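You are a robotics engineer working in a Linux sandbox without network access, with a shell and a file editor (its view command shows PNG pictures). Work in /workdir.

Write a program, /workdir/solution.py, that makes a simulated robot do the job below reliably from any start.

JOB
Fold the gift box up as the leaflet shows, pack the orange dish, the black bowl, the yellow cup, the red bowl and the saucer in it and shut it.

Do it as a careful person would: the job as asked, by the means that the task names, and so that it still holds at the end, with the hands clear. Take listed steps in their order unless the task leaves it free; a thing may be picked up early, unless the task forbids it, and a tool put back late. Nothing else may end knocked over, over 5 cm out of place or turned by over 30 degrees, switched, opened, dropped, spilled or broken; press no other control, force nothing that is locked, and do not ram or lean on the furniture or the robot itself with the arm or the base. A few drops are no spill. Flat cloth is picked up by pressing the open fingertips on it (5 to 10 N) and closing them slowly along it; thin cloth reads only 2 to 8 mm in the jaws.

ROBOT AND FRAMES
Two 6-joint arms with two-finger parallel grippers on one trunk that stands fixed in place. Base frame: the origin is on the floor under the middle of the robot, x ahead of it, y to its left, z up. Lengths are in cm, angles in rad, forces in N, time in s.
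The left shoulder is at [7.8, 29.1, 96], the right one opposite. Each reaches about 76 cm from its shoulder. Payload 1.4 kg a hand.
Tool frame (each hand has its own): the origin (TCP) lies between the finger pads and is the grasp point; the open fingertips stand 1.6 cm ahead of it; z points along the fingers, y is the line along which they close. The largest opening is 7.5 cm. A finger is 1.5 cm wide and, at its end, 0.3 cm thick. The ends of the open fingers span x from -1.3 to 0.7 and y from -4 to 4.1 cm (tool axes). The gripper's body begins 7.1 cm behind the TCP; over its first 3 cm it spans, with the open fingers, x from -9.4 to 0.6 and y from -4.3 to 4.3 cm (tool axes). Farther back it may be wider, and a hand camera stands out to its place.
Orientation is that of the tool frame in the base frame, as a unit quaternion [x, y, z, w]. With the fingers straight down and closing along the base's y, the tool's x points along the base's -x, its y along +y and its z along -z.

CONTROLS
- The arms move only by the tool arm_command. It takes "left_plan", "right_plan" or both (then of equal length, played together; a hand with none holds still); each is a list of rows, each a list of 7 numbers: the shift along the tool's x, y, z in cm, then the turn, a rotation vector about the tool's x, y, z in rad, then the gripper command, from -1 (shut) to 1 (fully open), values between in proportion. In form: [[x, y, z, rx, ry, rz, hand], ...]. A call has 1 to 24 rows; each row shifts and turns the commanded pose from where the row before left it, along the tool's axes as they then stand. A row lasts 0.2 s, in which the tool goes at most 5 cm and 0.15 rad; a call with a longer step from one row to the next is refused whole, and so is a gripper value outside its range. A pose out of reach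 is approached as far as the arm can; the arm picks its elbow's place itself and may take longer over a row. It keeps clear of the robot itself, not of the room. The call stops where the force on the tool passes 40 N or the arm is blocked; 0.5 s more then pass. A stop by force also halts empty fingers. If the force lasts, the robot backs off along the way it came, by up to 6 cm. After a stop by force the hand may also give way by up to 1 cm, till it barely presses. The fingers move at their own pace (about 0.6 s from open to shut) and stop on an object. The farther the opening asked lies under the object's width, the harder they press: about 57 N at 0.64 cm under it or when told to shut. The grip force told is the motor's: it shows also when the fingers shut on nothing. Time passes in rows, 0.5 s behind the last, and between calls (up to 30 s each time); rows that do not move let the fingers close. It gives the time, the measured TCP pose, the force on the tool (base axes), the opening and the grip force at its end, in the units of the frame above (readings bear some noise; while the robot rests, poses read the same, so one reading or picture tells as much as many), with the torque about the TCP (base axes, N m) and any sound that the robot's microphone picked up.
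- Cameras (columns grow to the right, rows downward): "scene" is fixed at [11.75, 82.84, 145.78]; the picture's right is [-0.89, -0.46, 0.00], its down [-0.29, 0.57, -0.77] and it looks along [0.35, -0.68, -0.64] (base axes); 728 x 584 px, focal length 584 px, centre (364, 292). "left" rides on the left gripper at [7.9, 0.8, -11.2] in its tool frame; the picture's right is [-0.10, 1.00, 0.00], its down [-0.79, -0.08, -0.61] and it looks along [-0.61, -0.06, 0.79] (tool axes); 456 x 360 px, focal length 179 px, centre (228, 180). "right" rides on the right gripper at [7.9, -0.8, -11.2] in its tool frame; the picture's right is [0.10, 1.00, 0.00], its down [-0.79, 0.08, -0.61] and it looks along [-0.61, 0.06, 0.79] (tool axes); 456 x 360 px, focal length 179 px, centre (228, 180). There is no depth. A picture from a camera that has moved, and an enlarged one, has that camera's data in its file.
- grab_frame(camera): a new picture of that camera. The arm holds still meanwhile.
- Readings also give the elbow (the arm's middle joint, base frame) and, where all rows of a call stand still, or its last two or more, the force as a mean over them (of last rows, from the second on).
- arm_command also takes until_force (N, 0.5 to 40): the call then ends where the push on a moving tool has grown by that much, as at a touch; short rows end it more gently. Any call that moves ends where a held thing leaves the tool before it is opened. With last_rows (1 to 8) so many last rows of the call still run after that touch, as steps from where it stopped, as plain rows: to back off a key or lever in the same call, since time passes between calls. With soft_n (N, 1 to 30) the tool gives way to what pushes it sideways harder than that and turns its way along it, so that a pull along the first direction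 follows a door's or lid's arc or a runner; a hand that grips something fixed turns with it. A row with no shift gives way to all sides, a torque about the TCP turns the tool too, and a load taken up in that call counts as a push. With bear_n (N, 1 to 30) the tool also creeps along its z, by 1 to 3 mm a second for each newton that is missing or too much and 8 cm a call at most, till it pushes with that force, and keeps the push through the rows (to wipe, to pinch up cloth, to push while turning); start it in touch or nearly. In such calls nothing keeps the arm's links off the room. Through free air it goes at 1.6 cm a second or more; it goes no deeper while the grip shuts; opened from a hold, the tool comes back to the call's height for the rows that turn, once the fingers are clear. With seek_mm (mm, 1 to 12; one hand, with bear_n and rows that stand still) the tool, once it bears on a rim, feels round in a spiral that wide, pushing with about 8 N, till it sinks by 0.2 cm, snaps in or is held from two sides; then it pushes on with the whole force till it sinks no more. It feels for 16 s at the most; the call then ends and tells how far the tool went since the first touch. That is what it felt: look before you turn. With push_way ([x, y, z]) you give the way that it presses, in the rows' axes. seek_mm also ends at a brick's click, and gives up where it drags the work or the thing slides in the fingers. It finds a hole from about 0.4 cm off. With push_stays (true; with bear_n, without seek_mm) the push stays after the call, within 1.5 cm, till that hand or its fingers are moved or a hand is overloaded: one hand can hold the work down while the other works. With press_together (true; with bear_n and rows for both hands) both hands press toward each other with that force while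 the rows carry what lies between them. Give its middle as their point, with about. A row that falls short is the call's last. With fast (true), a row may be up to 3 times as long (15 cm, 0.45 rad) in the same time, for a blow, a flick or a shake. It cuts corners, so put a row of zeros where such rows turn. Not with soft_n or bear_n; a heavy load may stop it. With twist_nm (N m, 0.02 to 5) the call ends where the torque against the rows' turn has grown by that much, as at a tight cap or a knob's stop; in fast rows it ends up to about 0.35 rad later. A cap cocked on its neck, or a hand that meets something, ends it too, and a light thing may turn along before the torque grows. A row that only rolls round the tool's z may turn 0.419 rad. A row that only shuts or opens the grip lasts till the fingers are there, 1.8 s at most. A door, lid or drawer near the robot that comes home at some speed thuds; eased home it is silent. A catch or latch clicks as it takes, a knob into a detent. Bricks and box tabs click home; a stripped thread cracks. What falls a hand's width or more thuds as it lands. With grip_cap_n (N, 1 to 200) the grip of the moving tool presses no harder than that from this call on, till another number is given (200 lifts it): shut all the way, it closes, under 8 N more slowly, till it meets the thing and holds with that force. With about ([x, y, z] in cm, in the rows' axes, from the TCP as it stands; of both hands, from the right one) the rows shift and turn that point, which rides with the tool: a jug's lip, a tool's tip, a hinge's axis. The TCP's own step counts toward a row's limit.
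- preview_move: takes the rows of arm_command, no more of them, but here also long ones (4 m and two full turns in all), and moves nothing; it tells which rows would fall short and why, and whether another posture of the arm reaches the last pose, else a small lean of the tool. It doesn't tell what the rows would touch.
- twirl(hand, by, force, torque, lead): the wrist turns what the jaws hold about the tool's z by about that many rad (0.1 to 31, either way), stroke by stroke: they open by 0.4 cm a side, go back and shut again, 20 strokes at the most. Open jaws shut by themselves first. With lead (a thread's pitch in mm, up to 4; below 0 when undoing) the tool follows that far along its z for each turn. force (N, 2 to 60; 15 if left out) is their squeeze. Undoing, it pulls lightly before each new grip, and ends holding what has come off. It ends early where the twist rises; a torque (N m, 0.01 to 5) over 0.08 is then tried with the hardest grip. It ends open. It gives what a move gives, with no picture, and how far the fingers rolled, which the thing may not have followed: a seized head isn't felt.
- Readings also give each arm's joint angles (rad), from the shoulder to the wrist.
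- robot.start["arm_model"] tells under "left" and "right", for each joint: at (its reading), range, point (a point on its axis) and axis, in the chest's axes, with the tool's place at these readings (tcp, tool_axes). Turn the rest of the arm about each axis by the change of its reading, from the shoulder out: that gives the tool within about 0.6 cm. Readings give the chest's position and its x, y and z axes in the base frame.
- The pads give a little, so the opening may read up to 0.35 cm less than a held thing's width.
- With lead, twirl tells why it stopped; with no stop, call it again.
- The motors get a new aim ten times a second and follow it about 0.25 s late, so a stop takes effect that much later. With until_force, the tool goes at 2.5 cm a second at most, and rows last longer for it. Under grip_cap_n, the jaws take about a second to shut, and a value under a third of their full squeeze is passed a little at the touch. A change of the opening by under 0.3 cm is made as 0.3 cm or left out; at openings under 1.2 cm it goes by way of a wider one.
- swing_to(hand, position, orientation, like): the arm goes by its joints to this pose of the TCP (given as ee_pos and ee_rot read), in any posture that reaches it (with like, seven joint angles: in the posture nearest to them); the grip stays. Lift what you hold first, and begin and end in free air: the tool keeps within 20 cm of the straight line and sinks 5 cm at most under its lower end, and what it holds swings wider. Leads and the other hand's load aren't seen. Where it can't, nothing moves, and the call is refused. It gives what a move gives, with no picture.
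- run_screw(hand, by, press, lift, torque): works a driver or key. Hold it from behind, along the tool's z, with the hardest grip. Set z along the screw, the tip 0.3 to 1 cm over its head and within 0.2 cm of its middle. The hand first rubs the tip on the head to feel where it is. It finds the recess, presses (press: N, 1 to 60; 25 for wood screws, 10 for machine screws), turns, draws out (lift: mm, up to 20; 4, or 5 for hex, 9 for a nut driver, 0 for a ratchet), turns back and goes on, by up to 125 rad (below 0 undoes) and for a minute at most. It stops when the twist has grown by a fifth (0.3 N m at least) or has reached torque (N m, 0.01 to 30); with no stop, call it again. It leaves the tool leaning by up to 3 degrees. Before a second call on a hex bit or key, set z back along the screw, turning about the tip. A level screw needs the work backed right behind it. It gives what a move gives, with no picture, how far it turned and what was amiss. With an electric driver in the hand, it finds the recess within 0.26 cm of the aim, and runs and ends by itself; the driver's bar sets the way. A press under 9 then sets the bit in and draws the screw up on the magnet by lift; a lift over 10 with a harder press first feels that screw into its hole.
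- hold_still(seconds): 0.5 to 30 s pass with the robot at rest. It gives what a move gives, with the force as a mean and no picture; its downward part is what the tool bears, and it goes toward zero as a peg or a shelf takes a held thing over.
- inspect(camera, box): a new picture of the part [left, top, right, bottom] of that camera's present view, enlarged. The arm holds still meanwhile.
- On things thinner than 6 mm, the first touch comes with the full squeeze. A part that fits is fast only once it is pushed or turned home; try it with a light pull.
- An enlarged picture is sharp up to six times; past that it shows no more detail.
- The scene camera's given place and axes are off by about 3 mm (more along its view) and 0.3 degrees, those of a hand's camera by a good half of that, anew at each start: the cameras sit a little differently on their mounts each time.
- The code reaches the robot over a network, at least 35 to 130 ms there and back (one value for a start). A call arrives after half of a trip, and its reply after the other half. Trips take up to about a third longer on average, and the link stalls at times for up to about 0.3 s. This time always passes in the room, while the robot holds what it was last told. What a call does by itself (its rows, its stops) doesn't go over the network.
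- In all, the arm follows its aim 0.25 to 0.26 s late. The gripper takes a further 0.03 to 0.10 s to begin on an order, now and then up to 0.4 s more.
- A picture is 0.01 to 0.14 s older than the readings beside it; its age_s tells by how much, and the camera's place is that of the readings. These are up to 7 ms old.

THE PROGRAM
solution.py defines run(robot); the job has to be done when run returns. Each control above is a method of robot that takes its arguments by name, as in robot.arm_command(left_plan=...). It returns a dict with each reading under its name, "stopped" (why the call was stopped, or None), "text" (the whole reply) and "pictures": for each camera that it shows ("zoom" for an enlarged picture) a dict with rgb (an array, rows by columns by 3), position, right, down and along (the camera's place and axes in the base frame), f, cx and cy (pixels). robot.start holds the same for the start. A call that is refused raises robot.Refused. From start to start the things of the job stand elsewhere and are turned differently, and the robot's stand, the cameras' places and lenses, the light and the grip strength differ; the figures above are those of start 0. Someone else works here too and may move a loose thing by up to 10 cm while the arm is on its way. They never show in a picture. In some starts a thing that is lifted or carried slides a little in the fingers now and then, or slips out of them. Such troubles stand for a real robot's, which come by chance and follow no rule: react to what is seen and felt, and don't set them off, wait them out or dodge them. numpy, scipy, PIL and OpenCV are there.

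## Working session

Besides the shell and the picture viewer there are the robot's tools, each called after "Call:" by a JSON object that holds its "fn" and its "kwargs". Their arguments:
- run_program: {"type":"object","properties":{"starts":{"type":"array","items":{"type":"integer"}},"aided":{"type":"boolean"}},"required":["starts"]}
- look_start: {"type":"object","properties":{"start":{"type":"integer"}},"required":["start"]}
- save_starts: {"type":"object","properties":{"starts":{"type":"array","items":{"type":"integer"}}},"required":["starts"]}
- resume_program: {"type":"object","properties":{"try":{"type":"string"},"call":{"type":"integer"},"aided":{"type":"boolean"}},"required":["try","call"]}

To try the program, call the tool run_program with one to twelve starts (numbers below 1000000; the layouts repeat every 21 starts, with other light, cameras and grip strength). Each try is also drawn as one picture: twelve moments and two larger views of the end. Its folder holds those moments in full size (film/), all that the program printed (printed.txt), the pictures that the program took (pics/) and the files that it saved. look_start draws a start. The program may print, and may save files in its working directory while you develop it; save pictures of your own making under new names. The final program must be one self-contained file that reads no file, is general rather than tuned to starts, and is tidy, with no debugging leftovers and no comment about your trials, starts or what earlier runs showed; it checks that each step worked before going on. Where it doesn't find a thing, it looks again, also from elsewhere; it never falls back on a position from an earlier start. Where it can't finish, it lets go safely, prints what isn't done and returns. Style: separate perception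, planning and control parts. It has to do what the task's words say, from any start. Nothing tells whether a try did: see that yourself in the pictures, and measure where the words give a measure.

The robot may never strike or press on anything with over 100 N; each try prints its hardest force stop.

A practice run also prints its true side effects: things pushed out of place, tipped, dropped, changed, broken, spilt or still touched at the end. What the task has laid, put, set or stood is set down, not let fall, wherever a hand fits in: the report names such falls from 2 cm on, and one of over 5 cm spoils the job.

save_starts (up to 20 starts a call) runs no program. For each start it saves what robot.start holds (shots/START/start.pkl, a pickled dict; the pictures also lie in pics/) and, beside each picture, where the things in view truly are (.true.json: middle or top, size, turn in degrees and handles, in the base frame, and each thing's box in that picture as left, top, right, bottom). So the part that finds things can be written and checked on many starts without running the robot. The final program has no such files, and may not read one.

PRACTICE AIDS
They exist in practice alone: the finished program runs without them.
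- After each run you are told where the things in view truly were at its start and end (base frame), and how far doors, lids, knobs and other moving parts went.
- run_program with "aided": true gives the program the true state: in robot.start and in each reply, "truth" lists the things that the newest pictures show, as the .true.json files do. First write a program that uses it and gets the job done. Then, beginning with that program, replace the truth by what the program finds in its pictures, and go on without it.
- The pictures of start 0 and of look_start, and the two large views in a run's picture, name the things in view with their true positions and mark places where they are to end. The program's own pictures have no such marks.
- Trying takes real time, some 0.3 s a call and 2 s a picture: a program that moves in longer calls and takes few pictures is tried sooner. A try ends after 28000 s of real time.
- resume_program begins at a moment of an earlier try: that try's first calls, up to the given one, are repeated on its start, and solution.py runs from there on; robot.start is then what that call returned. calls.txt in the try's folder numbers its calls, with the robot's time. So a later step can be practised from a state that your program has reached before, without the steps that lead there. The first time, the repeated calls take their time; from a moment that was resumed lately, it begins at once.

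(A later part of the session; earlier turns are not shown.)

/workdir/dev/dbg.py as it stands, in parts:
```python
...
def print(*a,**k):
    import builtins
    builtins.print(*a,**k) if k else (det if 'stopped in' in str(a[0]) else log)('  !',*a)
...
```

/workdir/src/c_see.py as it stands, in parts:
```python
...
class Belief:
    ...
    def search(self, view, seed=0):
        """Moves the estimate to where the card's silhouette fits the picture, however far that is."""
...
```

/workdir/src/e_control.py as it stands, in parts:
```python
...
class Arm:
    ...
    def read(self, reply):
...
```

View /workdir/runs/086_start25/film.png

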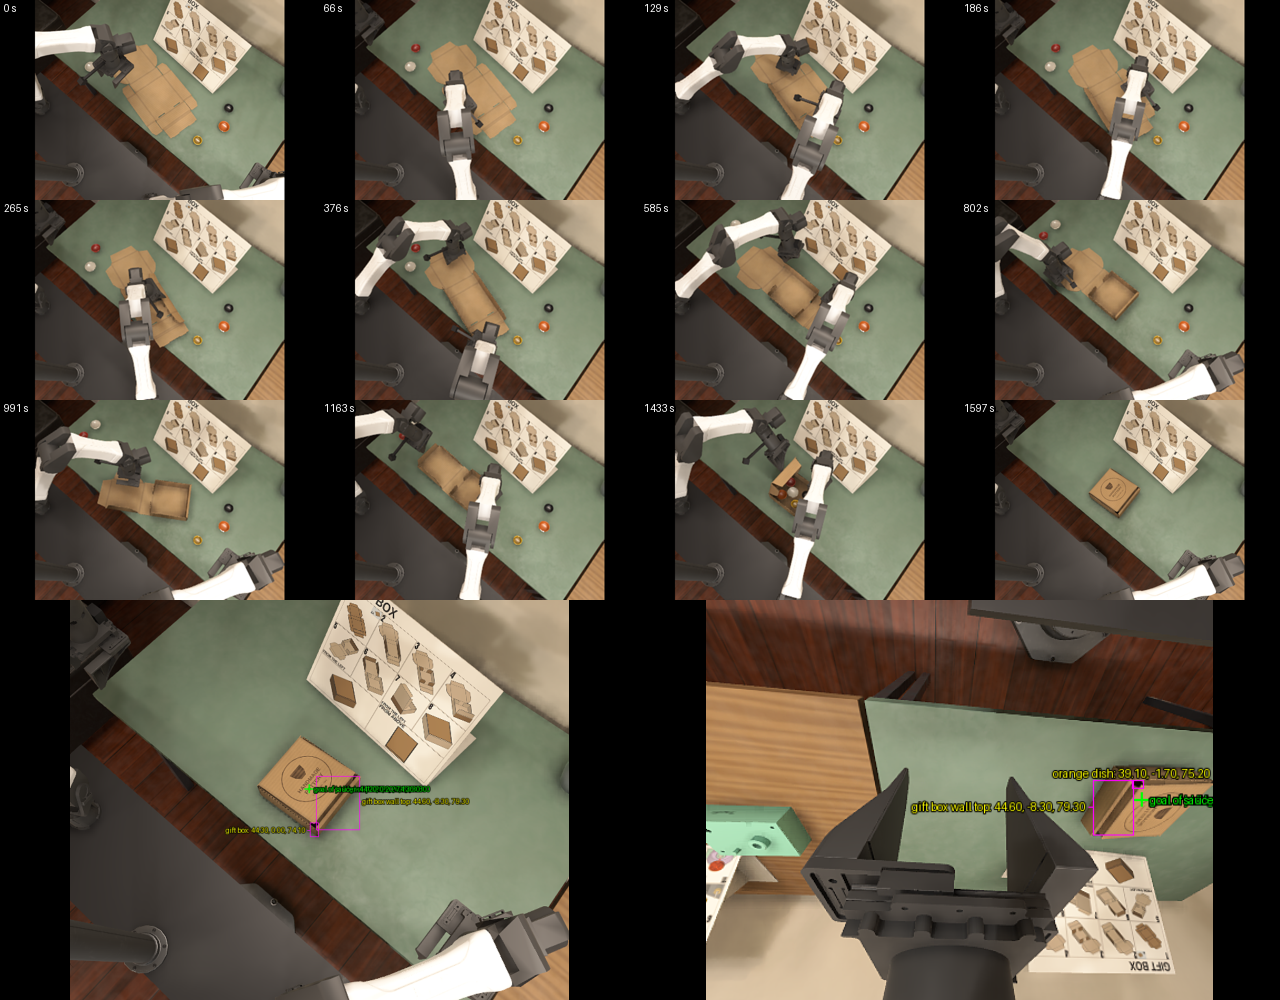

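```bash
cd /workdir; awk '/^## 304 /,/^## 338 /' runs/086_start32/detail.txt | grep -v "RESYNC\| l at" | cut -c1-150 | tail -24; for s in 17 25; do grep -B5 -A3 "STOP.*force" runs/086_start$s/detail.txt | grep -v "RESYNC\| l at" | cut -c1-150; echo; done; echo; grep -A3 "STOP.*force" runs/086_start3[02]/log.txt runs/086_start22/log.txt -h | cut -c1-120; python3 - <<'EOF'
import glob,re
for f in sorted(glob.glob('/workdir/runs/08[06]_start*/detail.txt')):
    L=open(f).read().split('\n'); out=[]
    for i,l in enumerate(L):
        if re.match(r'## \d+ Shut',l):
            k=[x for x in L[i+1:i+12] if ' r at [' in x and ' o ' in x]
            if len(k)>=2:
                m=re.search(r' o ([\d.]+) ([\d.]+)',k[1]); out.append(f"{m[1]}/{float(m[2]):.0f}")
    print(' '.join(out),end='; ')
EOF
```

```text
   315 r at [-1.6 -6.5  4.7] goal [-1.5 -6.2  3.6] drot [ 1.  1. -0.] F [  1.   2. -13.] o 3.27 3.5  4.4 0.09 W13
   316 r at [-1.7 -6.4  4.5] goal [-1.5 -6.2  2.8] drot [ 1.  1. -0.] F [  1.   3. -14.] o 3.05 9.8  5.3 0.09 W14
   317 r at [-1.9 -6.1  0.9] goal [-1.5 -6.2  2.1] drot [-0.  1.  0.] F [-0. -0. -7.] o 3.33 0.0  2.7 0.07 W9
   318 r at [-2.4 -6.4  2. ] goal [-1.5 -6.4  4.4] drot [-1.  2.  0.] F [ 0. -1. -1.] o 2.65 0.5  1.1 0.05 W9
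   319 r at [-2.4 -6.4  2.3] goal [-1.5 -6.4  5.5] drot [-1.  2.  1.] F [ 0. -1.  2.] o 2.67 1.0  1.3 0.03 W3
   320 r at [-2.4 -6.5  3. ] goal [-1.5 -6.4  6.4] drot [-1.  2.  0.] F [-0. -1.  0.] o 2.67 2.2  1.5 0.02 W3
   321 r at [-2.3 -7.4  4. ] goal [-1.5 -7.8  5.8] drot [2. 3. 0.] F [ 1. -1. -2.] o 1.82 46.0  1.4 0.07 W13
   322 r at [-2.3 -7.4  3. ] goal [-1.5 -7.8  4.2] drot [2. 2. 0.] F [ 1. -1. -2.] o 1.8 44.4  1.0 0.06 W6
   323 r at [-2.4 -7.5  3. ] goal [-1.5 -7.8  3.6] drot [2. 2. 0.] F [ 1. -1. -5.] o 1.77 43.2  1.3 0.06 W8
   324 r at [-2.4 -7.5  2.5] goal [-1.5 -7.8  3. ] drot [1. 2. 0.] F [ 1. -1. -6.] o 1.75 41.9  2.5 0.06 W8
   325 r at [-2.2 -6.6  1.3] goal [-1.5 -6.4  1. ] drot [-0.  1.  0.] F [ 1.  0. -2.] o 2.4 2.6  2.4 0.03 W6
   326 r at [-2.3 -6.6  1.3] goal [-1.5 -6.4  0.5] drot [-0.  2.  0.] F [ 1.  0. -7.] o 2.42 2.8  2.6 0.02 W7
   327 STOP row 9 (left hand): the force on the tool passed its
      r dev [1.1 0.3 0. ] 1.2 0.06 W1 9 10
      l dev [-1.3  0.7 -5.2] 5.4 0.05 W1 9 10
  ! tuck the inner wall: stopped in row 9 (left hand): the force on the tool passed its limit at 40 N (the readings are from after the stop); the comm
304 Tuck iw r(1.5,1.0,0.0) 52s 46,2,8(e0.6) fw 29/90 wt 55±4/71 iw 12±3/109  
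 330 NOFIT hand sh0.67/95/13 46,2,8(e0.6) fw 29±15/90 wt 55±16/70 iw 12±21/109 fs 82
 331 NOFIT scene sh0.68/104/19 46,2,8(e0.6) fw 29±15/90 wt 55±16/70 iw 12±21/109 fs 82
 332 look hand sh0.73/165/10 46,2,8(e0.7) fw 42±5/90 iw 36±4/109 nfe 103/90 fs 82 ffe 83±2/90
 333 look scene sh0.80/127/3 46,2,8(e0.6) wt 27±12/70 iw 43±2/109 nfe 103/90 fs 82 ffe 83/90
 336 look hand sh0.76/203/5 46,2,8(e0.6) wt 43±10/70 iw 94/109 nfe 83/90 fs 82/88
 338 look hand sh0.81/157/2 46,2,8(e0.6) wt 42±9/70 iw 94/109 nfe 80/90 fs 82/88 ffe 80/90
## 338 Tuck iw r(0.0,1.0,0.2) ((0, 17), array([0., 0., 0.]), np.float64(3.141592653589793))
   356 r at [-0.2 -7.7  2.8] goal [-0.  -7.8  2.8] drot [0. 1. 0.] F [ 0. -0. -1.] o 0.9 28.3  0.5 0.01 W7
   357 r at [-0.1 -7.8  2.8] goal [-0.  -7.8  0.9] drot [0. 0. 0.] F [  0.   1. -18.] o 0.9 28.6  5.5 0.06 W19
   358 STOP row 2 (right hand): the force on the tool passed it
   358 TXT heard: click, click
      r dev [-1.  -1.3 -3.4] 3.8 0.06 W1 2 13
      l dev [-0.8  0.7 -3.1] 3.3 0.04 W1 2 13

   323 r at [ 0.  -7.8  3.1] goal [-0.  -7.8  2.8] drot [-0. -0. -0.] F [ 0.  0. -1.] o 0.95 7.6  0.6 0.01 W3
   324 TXT heard: click, click
   324 r at [ 0.3 -7.7  1.7] goal [-0.  -7.8  0.9] drot [-0. -1.  0.] F [  0.   0. -10.] o 0.95 7.9  4.5 0.07 W13
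   325 STOP row 3 (right hand): the force on the tool passed it
      r dev [-1.1 -0.9 -3.2] 3.5 0.05 W1 3 12
      l dev [-0.9  0.6 -3.1] 3.3 0.03 W1 3 12
  ! tuck the inner wall: stopped in row 3 (right hand): the force on the tool passed its limit at 40 N (the readings are from after the stop); the com


   21 STOP row 15 (right hand): the force on the tool passed i
      r dev [ 2.7 -1.4 -6.4] 7.1 0.14 W3 15 18
12 Prise ns r(0.0,1.0,0.0,0.5) 16s 44,-7,13(e0.2) ns 8/12  
24 Prise ns l(5.8,1.0,0.3,0.7) 41s 45,-7,13(e0.3) ns 23/24  
--
   327 STOP row 9 (left hand): the force on the tool passed its
      r dev [1.1 0.3 0. ] 1.2 0.06 W1 9 10
      l dev [-1.3  0.7 -5.2] 5.4 0.05 W1 9 10
304 Tuck iw r(1.5,1.0,0.0) 52s 46,2,8(e0.6) fw 29/90 wt 55±4/71 iw 12±3/109  
--
   393 STOP row 2 (left hand): the force on the tool passed its
      l dev [-3.1  3.4 -5.2] 6.9 0.17 W2 2 7
383 Prise nw l(-0.4,1.0,0.2,0.8) 20s 56,-8,30(e0.5) nw 0/1  
400 Prise nw l(-0.4,1.0,0.3,0.8) 38s 56,-8,30(e0.5) nw 22/23  
--
   500 STOP row 2 (left hand): the force on the tool passed its
      l dev [-0.1  1.  -2.7] 2.9 0.05 W1 2 20
493 Bend Fw l(0.4,-1.0,0.0) 10s 48,-12,30(e0.3) Fw 15/17  
505 Bend Fw l(-1.4,-1.0,0.0) 23s 46,-13,30(e0.2) Fw 61/62  
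2.05/2; 2.05/1; 2.02/1; 2.15/8; 2.04/2; 2.0/1; 2.02/1; 2.0/1; 2.1/6 2.02/3 2.1/2 2.02/10 0.88/54 2.0/2 2.05/2 2.05/3 0.88/54 2.1/2 2.02/2 2.08/2 2.02/11 2.0/1; ; 2.02/1; 2.02/2; 2.01/2; ; 2.04/2; 1.46/18 2.13/2; 2.01/3; 2.1/6; ; 2.1/1; 2.03/1; 2.02/2; ; 2.02/2; 
```

```bash
cd /workdir; awk '/^## [0-9]+ Draw bb/,/^## [0-9]+ Pack bb/' runs/086_start32/detail.txt | grep -v RESYNC | cut -c1-150 | head -14;  awk '/^## [0-9]+ Park rb/,/^## [0-9]+ Drag/' runs/086_start30/detail.txt | grep -v RESYNC | cut -c1-150 | head -10; awk '/^## [0-9]+ Draw yc/,/^## [0-9]+ Pack rb/' runs/086_start39/detail.txt | grep -v RESYNC | cut -c1-150 | head -10; grep -A16 "Bend Fw" runs/086_start22/detail.txt | head -14 | cut -c1-150
```

```text
## 571 Draw bb r(0.0,0.5,1.0) None
 574 spot black bowl 0.78 [ 71.9 -36.7  74. ] ([72.3, -36.2, 75.0], 0)
 577 spot black bowl 0.51 [ 72.  -36.6  74. ] ([72.3, -36.2, 75.0], 0)
   578 r at [ 23.3 -38.3   1.8] goal [ 23.5 -38.1   1.9] drot [-0.  1. -0.] F [ 1.  0. -4.] o 1.75 0.2  5.7 0.13 W7
 579 spot black bowl 0.15 [ 72.6 -37.2  74. ] ([72.2, -36.4, 75.2], 6)
   580 r at [ 23.4 -38.2   1.9] goal [ 23.5 -38.1   2. ] drot [-0.  0. -0.] F [ 1.  0. -0.] o 1.8 0.0  1.1 0.03 W1
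   581 r at [ 23.7 -38.2   2.2] goal [ 23.5 -38.1   2. ] drot [-0. -0. -0.] F [-0.  0. -0.] o 0.0 0.1  0.9 0.02 W6
   587 r at [ -2.1 -39.4   1.6] goal [ -1.5 -39.4   2. ] drot [ 0.  2. -0.] F [ 0. -0. -2.] o 0.0 0.0  2.4 0.07 W4
   588 r at [ -1.8 -39.5   2. ] goal [ -2.1 -39.4   1.6] drot [-0. -1. -0.] F [ 1.  0. -3.] o 1.88 0.1  0.6 0.01 W3
 590 spot black bowl 0.00 [ 48.5 -35.3  74. ] ([74.8, -34.4, 75.0], 0)
571 Draw bb r(0.0,0.5,1.0) 39s 46,1,0(e0.5)   at None want [  0.5 -39.4] true [ 28.3 -35.9   1. ] tilt 0 
 594 look hand sh0.86/171/1 46,1,0(e0.5) bw 38/38 flap 76/77 nw 100/100 Fw 94/98
## 594 Draw bb r(0.0,0.5,1.0) None
 597 spot black bowl 0.72 [ 74.3 -34.7  74. ] ([74.8, -34.4, 75.0], 0)
## 206 Park rb l(0.0,0.0) None
 209 spot red bowl 0.96 [39.4 33.3 74. ] ([39.4, 33.4, 75.0], 0)
 213 spot red bowl 0.96 [39.2 33.3 74. ] ([39.4, 33.4, 75.0], 0)
   214 l at [-8.  42.2  0.4] goal [-7.2 42.5  1.1] drot [-0.  1. -0.] F [ 0. -0.  2.] o 7.45 0.0  0.6 0.00 W3
 215 spot red bowl 0.96 [39.6 33.  73.3] ([39.4, 33.4, 75.0], 0)
   216 l at [-7.3 42.1  1.1] goal [-6.8 42.2  1.2] drot [ 0.  1. -0.] F [ 0. -0.  2.] o 7.45 0.0  1.1 0.03 W2
   217 l at [-7.  42.1  1.2] goal [-6.8 42.2  1.2] drot [-0.  0. -0.] F [0. 0. 1.] o 5.36 0.0  1.1 0.03 W2
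  ! park the red bowl: the red bowl isn't in the hand
206 Park rb l(0.0,0.0) 21s 39,-10,-10(e0.4)   at None want [-17.4  63.7] true [-7.1 42.6  1. ] tilt 0 
 219 look hand sh0.94/226/4 39,-10,-11(e1.0) iw 18/19 ns 82 fs 80
## 550 Draw yc r(0.0,0.1,1.0) None
 554 spot yellow cup 0.77 [ 67.6 -19.2  74. ] ([66.9, -18.5, 75.1], 0)
 557 spot yellow cup 0.01 [ 65.6 -17.3  74. ] ([64.1, -15.3, 75.1], 0)
  ! draw the yellow cup: the yellow cup can't be seen from close by
550 Draw yc r(0.0,0.1,1.0) 20s 44,1,-0(e0.4)   at [ 23.8 -20.    0. ] want [  3.3 -24.8] true [ 20.4 -16.1   1.1] tilt 0 
 559 NOFIT hand sh0.00/0/0 44,1,-0(e0.4) bw 38 flap 71/68 nw 97/99 Fw 95
 560 look scene sh0.87/178/0 44,1,0(e0.5) bw 38 flap 71/68 nw 97/99 Fw 95
## 560 Pack yc r(0.0,0.7) None
 562 spot yellow cup 0.82 [ 64.5 -14.9  74. ] ([64.1, -15.3, 75.1], 0)
  ! pack the yellow cup: the yellow cup isn't where it was
## 493 Bend Fw l(0.4,-1.0,0.0) None
 495 look hand sh0.95/93/3 48,-12,30(e0.2) nw 95/98 Fw 15/16
   499 l at [ 9.1 21.5  0.2] goal [ 9.  21.6 -0.1] drot [-1.  0.  0.] F [ 0. -0. -5.] o 5.52 0.5  3.5 0.05 W13
   500 STOP row 2 (left hand): the force on the tool passed its
      l dev [-0.1  1.  -2.7] 2.9 0.05 W1 2 20
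  ! bend the far wing: stopped in row 2 (left hand): the force on the tool passed its limit at 40 N (the readings are from after the stop); the comman
493 Bend Fw l(0.4,-1.0,0.0) 10s 48,-12,30(e0.3) Fw 15/17  
 502 look hand sh0.96/113/1 47,-13,30(e0.1) nw 94/98 Fw 16±3/16
 503 look scene sh0.93/189/2 47,-13,30(e0.2) nw 95/98 Fw 15±3/16
 505 look hand sh0.93/181/1 47,-13,30(e0.2) nw 95/98 Fw 16/16
## 505 Bend Fw l(-1.4,-1.0,0.0) None
 507 look hand sh0.96/119/1 47,-13,30(e0.2) nw 94/98 Fw 16/16
   511 l at [ 9.1 23.3  0.1] goal [ 9.  23.4 -0.1] drot [-0. -0.  0.] F [ 0. -0. -8.] o 5.4 0.1  2.9 0.05 W12
   512 l at [ 5.9 23.2  3.1] goal [ 6.6 23.4  3. ] drot [-0.  1.  0.] F [ 2.  0. -9.] o 0.2 50.8  1.9 0.03 W13
```

```bash
cd /workdir && wc -l src/*.py && cat src/f_job.py
```

```text
    86 src/a_head.py
   375 src/b_models.py
   513 src/c_see.py
   153 src/c_see2.py
   882 src/d_plan.py
   388 src/d_plan2.py
   232 src/e_control.py
   725 src/f_job.py
  3354 total


# ======================================================================================
# Control: moving about and looking
# ======================================================================================

class Motion:
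    """Moves that all tasks are made of."""

    def __init__(self, robot):
        self.rig, self.room = Rig(robot), Room()
        self.planner, self.arms, self.belief = Planner(self.room), self.rig.arms, self.rig.belief

    @property
    def box(self):
        return self.belief.box

    def balls(self, hand):
        return arm_balls(hand, self.arms[hand].posture(), self.arms[hand].opening)

    def clearance(self, hand, opening, held=None):
        return self.planner.clearance(hand, opening, self.box, self.balls(OTHER[hand]), held)

    def travel(self, hand, goal, held=None):
        """Takes a hand through free air to a goal; the jaws stay as they are if they hold a dish."""
        route = self.planner.route(hand, self.arms[hand].posture(), nearest_posture(hand, goal.tcp, goal.rot),
                                   self.clearance(hand, goal.opening, held))
        self.rig.move({hand: [step.but(opening=None if held else goal.opening) for step in route]},
                      16 if held else 22, free=True)

    def rest(self, hand):
        goal = Goal(vec(27, 44 * HANDS[hand], TABLE + 24), DOWN, TIP, FULL_OPENING)
        if np.linalg.norm(self.arms[hand].point() - goal.point) > 5:
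            self.travel(hand, goal)

    def lift(self, hand, height, opening=0.0):
        """Takes the load off a hand, opens it slowly and raises it."""
        arm = self.arms[hand]
        goal = unloaded(arm.goal).but(point=arm.point(arm.goal.at))
        path = [goal] + [goal.but(opening=part * opening) for part in (0.5, 0.7, 0.85, 1, 1) if opening]
        self.insist(hand, path + [path[-1].but(height * UP)], 10, free=True)

    def insist(self, hand, path, speed, against=None, **options):
        """Follows a path under load, while a hand that holds the box takes up half of the sideways push.

        Jaws that close round a turning panel may be taken for a lost grip; the other hand, which
        that stop unloads, then presses anew, and the path goes on.
        """
        arm, pressing = self.arms[hand], self.arms[OTHER[hand]].goal
        for stops in itertools.count():
            goals = {hand: path}
            if against:
                goals[OTHER[hand]] = [against.but(force=against.force - goal.force * vec(0.5, 0.5, 0)) for goal in path]
            try:
                if stops and pressing.force.any():
                    self.rig.move({OTHER[hand]: [pressing]}, 5)
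                return self.rig.move(goals, speed, **options)
            except Setback as setback:
                if "left the tool" not in str(setback) or stops == 4:
                    raise
            misses = [np.linalg.norm(arm.point(goal.at) - goal.point) for goal in path]
            path = path[min(int(np.argmin(misses)) + 1, len(path) - 1):]

    def pursue(self, hand, path, ways, offset=NO_FORCE, against=None):
        """Follows a path at an offset, which grows till the tool is at the end along some base axes; returns it."""
        arm, end = self.arms[hand], path[-1]
        for _ in range(3):
            self.insist(hand, [goal.but(offset) for goal in path], 5, against, dwell=1, grip_cap_n=200)
            lag = (end.point - arm.point(end.at)) * ways
            offset, path = np.clip(offset + lag, -3.5, 3.5), [end]
            if np.linalg.norm(lag) < 0.5:
                break
        return offset

    def land(self, hand, goal):
        """Brings a hand down on a spot, anew if friction in its joints has put it aside, and then loads it."""
        arm, offset = self.arms[hand], np.zeros(3)
        for _ in range(3):
            self.rig.settle(hand, unloaded(goal).but(offset + UP), 0.2, 8)
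            self.insist(hand, [unloaded(goal).but(offset), goal.but(offset, force=0.2 * goal.force, moment=0.2 * goal.moment)],
                        4, dwell=1)
            miss = (arm.point(goal.at) - goal.point) * vec(1, 1, 0)
            if np.linalg.norm(miss) < 0.35:
                break
            offset -= 0.8 * miss
        self.insist(hand, [goal.but(offset)], 4, dwell=1)

    def clench(self, hand, goal):
        """Shuts the jaws with their full squeeze; they may stall where they were in touch before."""
        arm = self.arms[hand]
        for _ in range(3):
            self.insist(hand, [goal.but(opening=0.0)], 4, dwell=4, grip_cap_n=200)
            if arm.squeeze > 35:
                break
            self.insist(hand, [goal.but(opening=arm.opening + 1.4)], 4, dwell=3)

    def wait(self, seconds):
        self.rig.call("hold_still", seconds=seconds)

    def let_go_of_all(self):
        """Frees both hands from whatever they touch, the less loaded one first."""
        for arm in sorted(self.arms.values(), key=lambda arm: arm.goal.force[2], reverse=True):
            for back, up in ((4, 4), (0, 6), (2, 0)):
                here = Goal(arm.point(), arm.pose()[1])
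                if here.point[2] > TABLE + 22:
                    break
                try:
                    openings = np.minimum(arm.opening + vec(0.2, 0.5, 0.8, 1.2, 1.6), FULL_OPENING)
                    path = [here] + [here.but(opening=opening) for opening in openings] + [here.backed(back)]
                    self.insist(arm.hand, path + [path[-1].but(up * UP)], 6, free=True)
                    break
                except Setback as setback:
                    print(f"backing off: {setback}")


class Looking(Motion):
    """Keeps the beliefs about the box, the room and the dishes up to date."""

    SIGHTS = [(48, -38), (48, 38), (30, -25), (30, 25), (64, -25), (64, 25), (35, -52), (35, 52), (45, -5), (45, 5)]

    def picture(self, camera):
        return self.rig.scene_close_up(self.box.point((0, 6, 0)), 30) if camera == "scene" else self.rig.view(camera)

    def look(self, hand, guesses=()):
        """Takes pictures until one shows the box, with the hand's own camera first; returns those taken, if one did."""
        views = []
        for camera in (hand, "scene", OTHER[hand]):
            views.append(self.picture(camera))
            if self.belief.update(views[-1], guesses):
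                return views
        for view in views:
            if self.belief.find_again(view):
                self.belief.update(self.picture(hand))
                return views
        return None

    def go_to_see(self, hand, target, bearing=0.0):
        """Takes a hand to where its camera sees a point; returns whether there is such a place."""
        self.rest(OTHER[hand])
        goal = self.planner.lookout(hand, target, bearing, self.clearance(hand, FULL_OPENING))
        if goal:
            self.travel(hand, goal)
        return goal is not None

    def review(self, hand, names, guesses=()):
        """Looks, from elsewhere if need be, until the box's place and some of its creases are known."""
        def known():
            return seen and not set(names) & (set(self.belief.unsure()) | self.belief.unseen)

        def open_guesses():
            return guesses if self.belief.unseen else ()

        self.belief.unseen = set(names)
        if guesses:
            self.belief.expect_angles(*guesses[0])
        seen = self.look(hand, guesses)
        if seen and not known():
            self.belief.update(self.picture("scene"), open_guesses())
        for hand, bearing in itertools.product((hand, OTHER[hand]), (0, 45 * DEG, -45 * DEG)):
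            if known():
                return
            target = np.mean([self.box.hinge(name)[0] for name in names] + [self.box.point((0, 0, 0))], 0)
            if self.go_to_see(hand, target, bearing):
                seen = self.look(hand, open_guesses()) or seen
        if not seen:
            raise Setback("the box isn't as expected")

    def survey(self):
        """Finds the box, the table and the leaflet, from the first pictures and, where they don't do, from others."""
        views = [self.rig.view(camera, self.rig.robot.start["pictures"][camera]) for camera in ("scene", *HANDS)]
        views = [view for view in views if self.belief.update(view)]
        for hand, aside in itertools.product(HANDS, (8, -8, 0)):
            if len(views) >= 2:
                break
            arm = self.arms[hand]
            self.rig.move({hand: [Goal(vec(28, (22 + aside) * HANDS[hand], TABLE + 27), DOWN, TIP, arm.grip)]}, 15, free=True)
            views += [view for view in map(self.rig.view, ("scene", hand)) if self.belief.update(view)]
        self.room.survey(views, self.box)
        if self.room.outline is None:
            raise Failed("the box isn't to be seen")
        self.room.note(self.room.sightings(views, DISHES), 0.62)

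    def lost_dishes(self):
        return [name for name in DISHES if name not in self.room.dishes and name not in self.belief.contents]

    def seek_dishes(self):
        """Looks in the box and all over the table for the dishes whose places aren't known, less choosy as it goes."""
        sights, best = [self.box.place[:2]] * self.belief.locked + self.SIGHTS, {}
        for count, (bearing, (x, y)) in enumerate(itertools.product((0, 45 * DEG, -45 * DEG), sights)):
            hand = "left" if y > 0 else "right"
            if self.lost_dishes() and self.go_to_see(hand, vec(x, y, TABLE), bearing):
                views = [self.rig.view(hand), self.rig.view("scene")]
                self.belief.update(views[0])
                best = {name: max(sighting, best.get(name, sighting))
                        for name, sighting in self.room.sightings(views, self.lost_dishes()).items()}
                self.room.note(best, max(0.3, 0.75 - 0.04 * count))
        for name in self.lost_dishes():
            raise Failed(f"the {name} isn't to be seen")

    def confirm(self, hand, planned, names=()):
        """Looks once more before the hand sets to work: things may have been moved while it was on its way."""
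        dishes, views = dict(self.room.dishes), self.look(hand)
        if not views:
            raise Setback("the box isn't as expected")
        if (np.linalg.norm((self.box.place - planned.place) * vec(1, 1, 12)) > 2.5
                or any(abs(self.box.fold(name) - planned.fold(name)) > 12 * DEG for name in names)):
            raise Changed("the box isn't as planned")
        near = [name for name in dishes if np.linalg.norm(dishes[name] - self.box.point((0, 6, 0))) < 35]
        self.room.note(self.room.sightings(views[:1], near), 0.68)
        for name in near:
            if np.linalg.norm(self.room.dishes[name] - dishes[name]) > 4:
                raise Changed(f"the {name} isn't where it was")


# ======================================================================================
# Control: folding
# ======================================================================================

class Folding(Looking):
    """One method for each kind of task on the box."""

    def get_ready(self, task, height):
        """Brings the hands into place for a task; returns the working hand and its style."""
        planned, hand, style = self.box, task.way.hand, task.way.style
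        if task.holder:
            holder, above = OTHER[hand], task.holding.ready(task.holding.goals(planned, task.holder.style)[0], 5)
            if not balls_gap(arm_balls(holder, nearest_posture(holder, above.tcp, above.rot)), self.balls(hand)) > 7:
                self.rest(hand)
            self.travel(holder, above)
            self.confirm(holder, planned)
            self.hold(task.holding, task.holder)
        else:
            self.rest(OTHER[hand])
        self.travel(hand, task.ready(task.goals(self.box, style)[0], height))
        self.confirm(hand, planned, {task.name} & set(PANELS))
        return hand, style

    def hold(self, holding, way):
        goal = holding.goals(self.box, way.style)[0]
        self.rig.settle(way.hand, holding.ready(goal, holding.hover), 0.4)
        self.insist(way.hand, [unloaded(goal)] * 3 + [goal], 5, grip_cap_n=200)

    def expect(self, name, angle, spread, slide):
        """A panel has been let go at about an angle, and the box may have slid."""
        self.belief.expect(name, angle, spread)
        self.belief.loosen_place(slide)

    def drag(self, task):
        hand, _ = self.get_ready(task, 5)
        self.hold(task, task.way)
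        holds = {way.hand: (holding, way.style) for holding, way in ((task, task.way), (task.holding, task.holder)) if way}
        boxes = [self.box.placed(*place) for place in path_between(self.box.place, task.path[-1])]
        paths = {}
        for each, (holding, style) in holds.items():
            goals = [holding.goals(box, style)[0] for box in boxes]
            pull = TABLE_FRICTION * holding.press * unit((goals[-1].point - self.arms[each].point()) * vec(1, 1, 0))
            paths[each] = [goal.but(force=goal.force + pull) for goal in goals]
        try:
            self.rig.move(paths, 7, dwell=1)
            misses = {each: (path[-1].point - self.arms[each].point()) * vec(1, 1, 0) for each, path in paths.items()}
            self.rig.move({each: [paths[each][-1].but(miss)] for each, miss in misses.items()}, 7, dwell=1)
        finally:
            self.belief.slid(min(boxes, key=lambda box: np.linalg.norm(
                task.goals(box, task.way.style)[0].point - self.arms[hand].point())).place)
        for each, (holding, _) in holds.items():
            self.lift(each, 8, holding.opening)
        self.review(hand, [])

    def prise(self, task):
        hand, style = self.get_ready(task, 4)
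        arm, crease = self.arms[hand], task.section(self.box, style)
        self.land(hand, task.landing(crease, task.GAP))
        taken, squeezing = task.landing(crease, 0.0), crease.length - 1.2
        self.insist(hand, [taken.but(opening=squeezing)], 4, dwell=6, grip_cap_n=task.squeeze)
        foot = max(0.0, task.FOOT + arm.opening + 0.15 - taken.opening)
        first = crease.pinch(crease.rest, foot, task.press, task.thrust)
        error = (arm.point(first.at) - first.point) * vec(1, 1, 0)

        def rolled(begin, end, step):
            return [crease.pinch(angle, foot, task.press, task.thrust).but(error, opening=squeezing)
                    for angle in (begin, *steps(begin, end, step))]

        angle, peak = crease.rest, crease.rest + crease.roll
        while arm.squeeze > 1.5 and angle < peak:
            begin, angle = angle, min(angle + task.ROLL / 2 + DEG, peak)
            self.insist(hand, rolled(begin, angle, 1.5 * DEG), 4)
        if arm.squeeze > 1.5:
            self.wait(4)
        crease.rest = rest = max(crease.rest, kept_angle(angle))
        path = rolled(angle, rest + 5 * DEG, 4 * DEG)
< truncated lines 301-425 >
...     self.lift(OTHER[hand], 8)
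        self.review_front(hand, *task.RESULTS)

    def pinch_again(self, task):
        hand, style = self.get_ready(task, 6)
        self.rig.settle(hand, task.goals(self.box, style)[0], 0.3, 8)
        self.pinch_walls(task, self.box)
        self.review_front(hand, *task.RESULTS)

    def pinch_walls(self, task, box, holder=None):
        """Pinches both walls hard at the floor, then lightly higher up, where the jaws draw the tabs down into their slots."""
        hand, style = task.way.hand, task.way.style
        path = [task.pinch(box, style, *stage) for stage in ((3.0, 1.9, 3), (2.0, 2.15, 4), (1.0, 2.4, 4))]
        self.insist(hand, path, 4, holder, dwell=2, grip_cap_n=200)
        short = np.clip((self.arms[hand].point(path[-1].at) - path[-1].point)[2], 0.0, 1.0)
        self.insist(hand, [path[-1].but(-1.5 * short * UP)], 4, holder, dwell=2)
        path = [task.pinch(box, style, 1.0 - short, width, 0) for width in (2.0, 1.5, 1.0) for _ in range(3)]
        self.insist(hand, path, 4, holder)
        self.clench(hand, path[-1])
        high = task.pinch(box, style, 2.8, 1.0, 0)
        for squeeze in (8, 12, 18, None):
            path = [self.arms[hand].goal.but(opening=opening) for opening in steps(0.6, 2.2, 0.4)]
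            self.insist(hand, path + [unloaded(path[-1]), high.but(opening=2.2)], 5, holder, dwell=1, grip_cap_n=200)
            if self.belief.locked or not squeeze:
                break
            low = task.pinch(box, style, 0.9, 1.0, squeeze + 2).but(opening=0.0)
            self.insist(hand, [high.but(opening=0.0)], 4, holder, dwell=8, grip_cap_n=squeeze)
            self.insist(hand, [high.but(opening=0.0, force=low.force / 2), low], 3, holder, dwell=3)
        self.insist(hand, [high.but(6 * UP, opening=2.6)], 7, holder)

    def seat(self, task):
        hand, style = self.get_ready(task, 4)
        goal = task.goals(self.box, style)[0]
        self.rig.settle(hand, unloaded(goal).but(UP), 0.2)
        self.insist(hand, [goal.but(force=-press * UP) for press in (4, 8, 12, 16, 20, 25) for _ in range(3)], 4)
        self.lift(hand, 6)
        if self.belief.locked:
            self.belief.expect_angles(task.outcome(self.box), dict.fromkeys(FRONT[1:], 0.5 * DEG))
        self.review_front(hand, *Tuck.RESULTS)

    def review_lid(self, hand, *guesses):
        """Tells which of some shapes, each the back wall's and the lid's angle and their spread, the lid has taken."""
        self.belief.loosen_place(0.4)
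        guesses = [(self.box.copy(**dict(zip(LID, vec(*guess[:2]) * DEG))), dict.fromkeys(LID, guess[2] * DEG))
                   for guess in guesses]
        self.review(hand, LID[1:], guesses)

    def lift_lid(self, task):
        hand, style = self.get_ready(task, 6)
        box, first = self.box, self.box.fold("back wall")
        astride = task.goal(box, style, first, 2.4)
        self.rig.move({hand: [astride.backed(4.5)]}, 8, free=True)
        self.rig.settle(hand, astride, 0.3, 8)
        self.insist(hand, [astride.but(opening=1.0), astride.but(opening=0.0)], 5, dwell=4, grip_cap_n=16)
        self.insist(hand, [task.goal(box, style, angle) for angle in steps(first, task.peak, 4 * DEG)], 7)
        self.wait(4)
        rest = 13 * DEG
        box = box.folded("back wall", rest)
        path = [unloaded(task.goal(box, style, angle)) for angle in steps(task.peak, rest, 5 * DEG)]
        path += [task.goal(box, style, rest, opening) for opening in (0.6, 1.2, 2.4)]
        self.insist(hand, path + [path[-1].backed(6)], 8)
        self.lift(OTHER[hand], 8, task.holding.opening)
        self.belief.loosen("flap", 5 * DEG)
        self.review_lid(hand, (12, 5, 6))

    def sweep(self, task, box, first, last, speed=8):
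        self.insist(task.way.hand, [task.goal(box, task.way.style, angle) for angle in steps(first, last, 3 * DEG)], speed)

    def push_lid(self, task):
        hand, style = self.get_ready(task, 5)
        box = self.box
        self.rig.settle(hand, unloaded(task.goals(box, style)[0]), 0.4, 8)
        self.sweep(task, box, task.rest(box), task.peak)
        self.wait(4)
        path = [unloaded(task.goal(box, style, angle)) for angle in steps(task.peak, 44 * DEG, 4 * DEG)]
        self.insist(hand, path + [path[-1].backed(6)], 8)
        self.lift(OTHER[hand], 8, task.holding.opening)
        self.review_lid(hand, (46, 8, 7), (box.fold("back wall") / DEG, box.fold("lid") / DEG, 6))

    def shut(self, task):
        hand, style = self.get_ready(task, 5)
        box, other, horn = self.box, OTHER[hand], task.holding

        def lean(first, last, slack, press):
            return [horn.leaning(box, task.holder.style, angle, slack, press) for angle in steps(first, last, 6 * DEG)]

        def bear(angle, press):
            """Returns whether the lid has come down to the angle."""
            goal = task.goal(box, style, angle)
            self.insist(hand, [goal.but(force=-press * UP)], 4, dwell=2)
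            return self.arms[hand].point()[2] < goal.point[2] + 0.1

        self.rig.settle(hand, unloaded(task.goals(box, style)[0]), 0.4, 8)
        self.sweep(task, box, task.rest(box), task.UPRIGHT)
        self.insist(other, lean(0, 0, 0.35, 0) + lean(0, horn.WIDE, 0.35, 0) + lean(horn.WIDE, horn.WIDE, 0, 3), 5)
        self.sweep(task, box, task.UPRIGHT, task.LANDED, 6)
        bear(task.LANDED, 2)
        self.insist(other, lean(horn.WIDE, horn.STEEP, 0.1, 2), 3, dwell=1)
        for angle in steps(task.LANDED, task.GUIDED, 4.5 * DEG):
            bear(angle, 3)
        guided = any(bear(task.GUIDED, press) for press in (4, 6, 8, 10, 12))
        if not guided:
            self.lift(hand, 15)
        path = lean(horn.STEEP, 45 * DEG, 0.4, 0)
        self.insist(other, path + [path[-1].backed(2), path[-1].backed(9)], 5)
        if guided:
            for press in (5, 9):
                bear(task.peak, press)
            self.wait(4)
            self.lift(hand, 15)
        self.wait(8)
        self.review_lid(hand, *Shut.RESULTS)

    def press_lid(self, task):
        hand, style = self.get_ready(task, 6)
        goal = task.goals(self.box, style)[0]
        self.insist(hand, [unloaded(goal), goal], 4, dwell=2)
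        self.wait(8)
        self.lift(hand, 15)
        self.wait(8)
        self.review_lid(hand, *Shut.RESULTS)


# ======================================================================================
# Control: the dishes
# ======================================================================================

class Packing(Looking):
    GRIP = 20.0

    def spot_dish(self, hand, name, around, half):
        """Where the hand's camera sees a dish on the level of a point near it; None if it doesn't."""
        view = self.rig.view(hand)
        score, centre = self.room.sighting(view, colour_kinds(view), DISHES[name], around, (half, half))
        return vec(*centre) if score > 0.2 + 0.02 * half else None

    def take(self, task):
        """Grips a dish, after feeling the table beside it; returns the goal at which it does."""
        name, hand, (_, heading, *grip) = task.name, task.taken.hand, task.taken.style
        arm, planned, heading = self.arms[hand], self.room.dishes[name], heading + self.box.yaw
        taking = task.taking(self.box, planned)
        self.rest(OTHER[hand])
        self.travel(hand, taking.goal(planned, heading, *grip).backed(6))
        centre = self.spot_dish(hand, name, planned, 13)
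        if centre is None:
            del self.room.dishes[name]
            raise Changed(f"the {name} isn't where it was")
        self.room.dishes[name] = centre
        if np.linalg.norm(centre - planned) > 3:
            raise Changed(f"the {name} isn't where it was")
        goal = taking.goal(centre, heading, *grip)
        self.rig.settle(hand, goal.backed(3), 0.2, 8)
        centre = self.spot_dish(hand, name, centre, 2)
        if centre is None:
            raise Setback(f"the {name} can't be seen from close by")
        goal = taking.goal(centre, heading, *grip)
        touch = goal.but((TABLE - lowest_tip(goal.tcp, goal.rot, goal.opening)) * UP, force=-4 * UP)
        self.insist(hand, [goal.backed(2), goal, touch], 4, dwell=1)
        centre[2] = lowest_tip(*arm.pose(), arm.opening)
        felt = self.spot_dish(hand, name, centre, 1.5)
        goal = taking.goal(centre if felt is None else felt, heading, *grip)
        self.insist(hand, [goal], 4, dwell=1)
        self.insist(hand, [goal.but(opening=0.0)], 4, dwell=6, grip_cap_n=self.GRIP)
        return goal

    def holds(self, task):
        return task.width - 0.9 < self.arms[task.way.hand].opening < task.width + 0.5

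    def set_down(self, hand, goal):
        """Lowers a held dish till it bears on what is under it, and opens the jaws slowly."""
        arm, holding = self.arms[hand], goal.but(opening=None)
        self.rig.settle(hand, holding.but(3 * UP), 0.2, 8)
        self.insist(hand, [holding.but(UP), holding, holding.but(force=-3.5 * UP)], 3, dwell=1)
        down = holding.but(point=arm.point(goal.at), force=-UP)
        path = [down.but(opening=opening) for opening in steps(arm.opening, goal.opening, 0.4) for _ in range(2)]
        self.insist(hand, path, 4, dwell=2)
        self.insist(hand, [unloaded(path[-1]).but(height * UP) for height in (0, 2.5, 7)], 5, free=True)

    def bring(self, task, taken):
        """Takes a dish from the goal at which it was gripped to the task's spot."""
        hand, name, style = task.way.hand, task.name, task.way.style
        arm = self.arms[hand]

        def check_grip():
            if not self.holds(task):
                raise Setback(f"the {name} isn't in the hand")

        check_grip()
        self.rig.move({hand: [taken.but(7 * UP, opening=None)]}, 8, free=True)
        check_grip()
        self.travel(hand, task.goals(self.box, style)[1], name)
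        check_grip()
        if isinstance(task, Pack):
            view = self.rig.view(hand)
            view.hide(arm.point(TIP - UP) + (DISHES[name].points - UP) * 1.3, 0.3)
            if not (self.belief.update(view, (), 0.55) or self.belief.update(self.picture("scene"))):
                raise Setback("the box isn't as expected")
        self.set_down(hand, task.goals(self.box, style)[0])

    def transfer(self, task):
        """Moves a dish, or puts it back if it can't be brought to its spot; then looks where it stands."""
        hand, name, taken = task.way.hand, task.name, self.take(task)
        try:
            self.bring(task, taken)
        except Setback:
            if self.holds(task) and self.arms[hand].squeeze > 3:
                self.rig.move({hand: [unloaded(self.arms[hand].goal).but(5 * UP, opening=None)]}, 8, free=True)
                self.travel(hand, taken.but(7 * UP), name)
                self.set_down(hand, taken)
            raise
        finally:
            del self.room.dishes[name]
        centre = self.spot_dish(hand, name, self.box.point(task.way.style[0]), 3)
        if centre is not None:
            self.room.dishes[name] = centre

    def count_packed(self):
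        """A dish that lies in the box is packed, unless it would hinder the lid and can be taken again."""
        for name, centre in list(self.room.dishes.items()):
            spot, task = self.box.local(centre), Pack(name, self.box)
            if self.belief.locked and np.abs(spot[:2]).max() < 7.5 and (
                    task.gaps(spot[None], self.box)[0] > -0.8 or self.planner.attempts[str(task)] > 3
                    or self.planner.choose_transfer(task, self.box) == math.inf):
                self.belief.contents[name] = vec(*spot[:2], CARD)
                del self.room.dishes[name]


# ======================================================================================
# The job
# ======================================================================================

class Job(Folding, Packing):
    SKILLS = {Drag: Folding.drag, Slide: Folding.drag, Prise: Folding.prise, Bend: Folding.bend,
              Flatten: Folding.flatten, Swing: Folding.swing, Raise: Folding.raise_front, Break: Folding.break_top,
              Tuck: Folding.tuck, Pinch: Folding.pinch_again, Seat: Folding.seat, Lift: Folding.lift_lid,
              Push: Folding.push_lid, Shut: Folding.shut, Press: Folding.press_lid,
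              Park: Packing.transfer, Draw: Packing.transfer, Pack: Packing.transfer}
    SETBACKS = 6

    def __init__(self, robot):
        super().__init__(robot)
        self.doubts = None      # after a setback, the creases that may have changed

    def carry_out(self, task):
        """Makes one attempt at a task."""
        if self.planner.attempts[str(task)] >= task.tries:
            raise Failed(f"no attempt to {task} has worked")
        try:
            self.SKILLS[type(task)](self, task)
        except Changed as change:
            print(f"{task}: {change}")
            self.let_go_of_all()
        except Setback as setback:
            print(f"{task}: {setback}")
            self.doubts = [name for name in task.touched if not (self.belief.locked and name in FRONT)]
        finally:
            self.planner.note(task)

    def take_stock(self):
        self.let_go_of_all()
        self.belief.loosen_place(1.5)
        for name in self.doubts:
            self.belief.loosen(name, 15 * DEG)
        self.review(min(HANDS, key=lambda hand: np.linalg.norm(self.arms[hand].point() - self.box.point(UP))), self.doubts)
        self.doubts = None

    def step(self):
        """Does the next task; returns whether there was one."""
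        if self.doubts is not None:
            self.take_stock()
        self.seek_dishes()
        self.count_packed()
        task = self.planner.plan(self.box)
        if task:
            self.carry_out(task)
        else:
            for hand in HANDS:
                self.rest(hand)
        return task is not None

    def work(self):
        setbacks = 0
        while setbacks < self.SETBACKS:
            try:
                if not self.step():
                    return
                setbacks = 0
            except Setback as setback:
                print(setback)
                setbacks += 1
                self.doubts = list(self.doubts or []) if setbacks < 3 else [
                    name for name in NAMES[1:] if not (self.belief.locked and name in FRONT)]
        raise Failed("things aren't as expected")

    def give_up(self, reason):
        self.let_go_of_all()
        for hand in HANDS:
            with contextlib.suppress(Setback):
                self.rest(hand)
        left = dict.fromkeys(str(task) for task, _ in self.planner.remaining(self.box))
        print(f"Stopped, as {reason}. Not done: {', '.join(left) or 'clear the hands'}.")


def run(robot):
    job = Job(robot)
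    try:
        job.survey()
        job.work()
        print("The box is folded, packed and shut.")
    except (Failed, Setback) as reason:
        job.give_up(reason)
```

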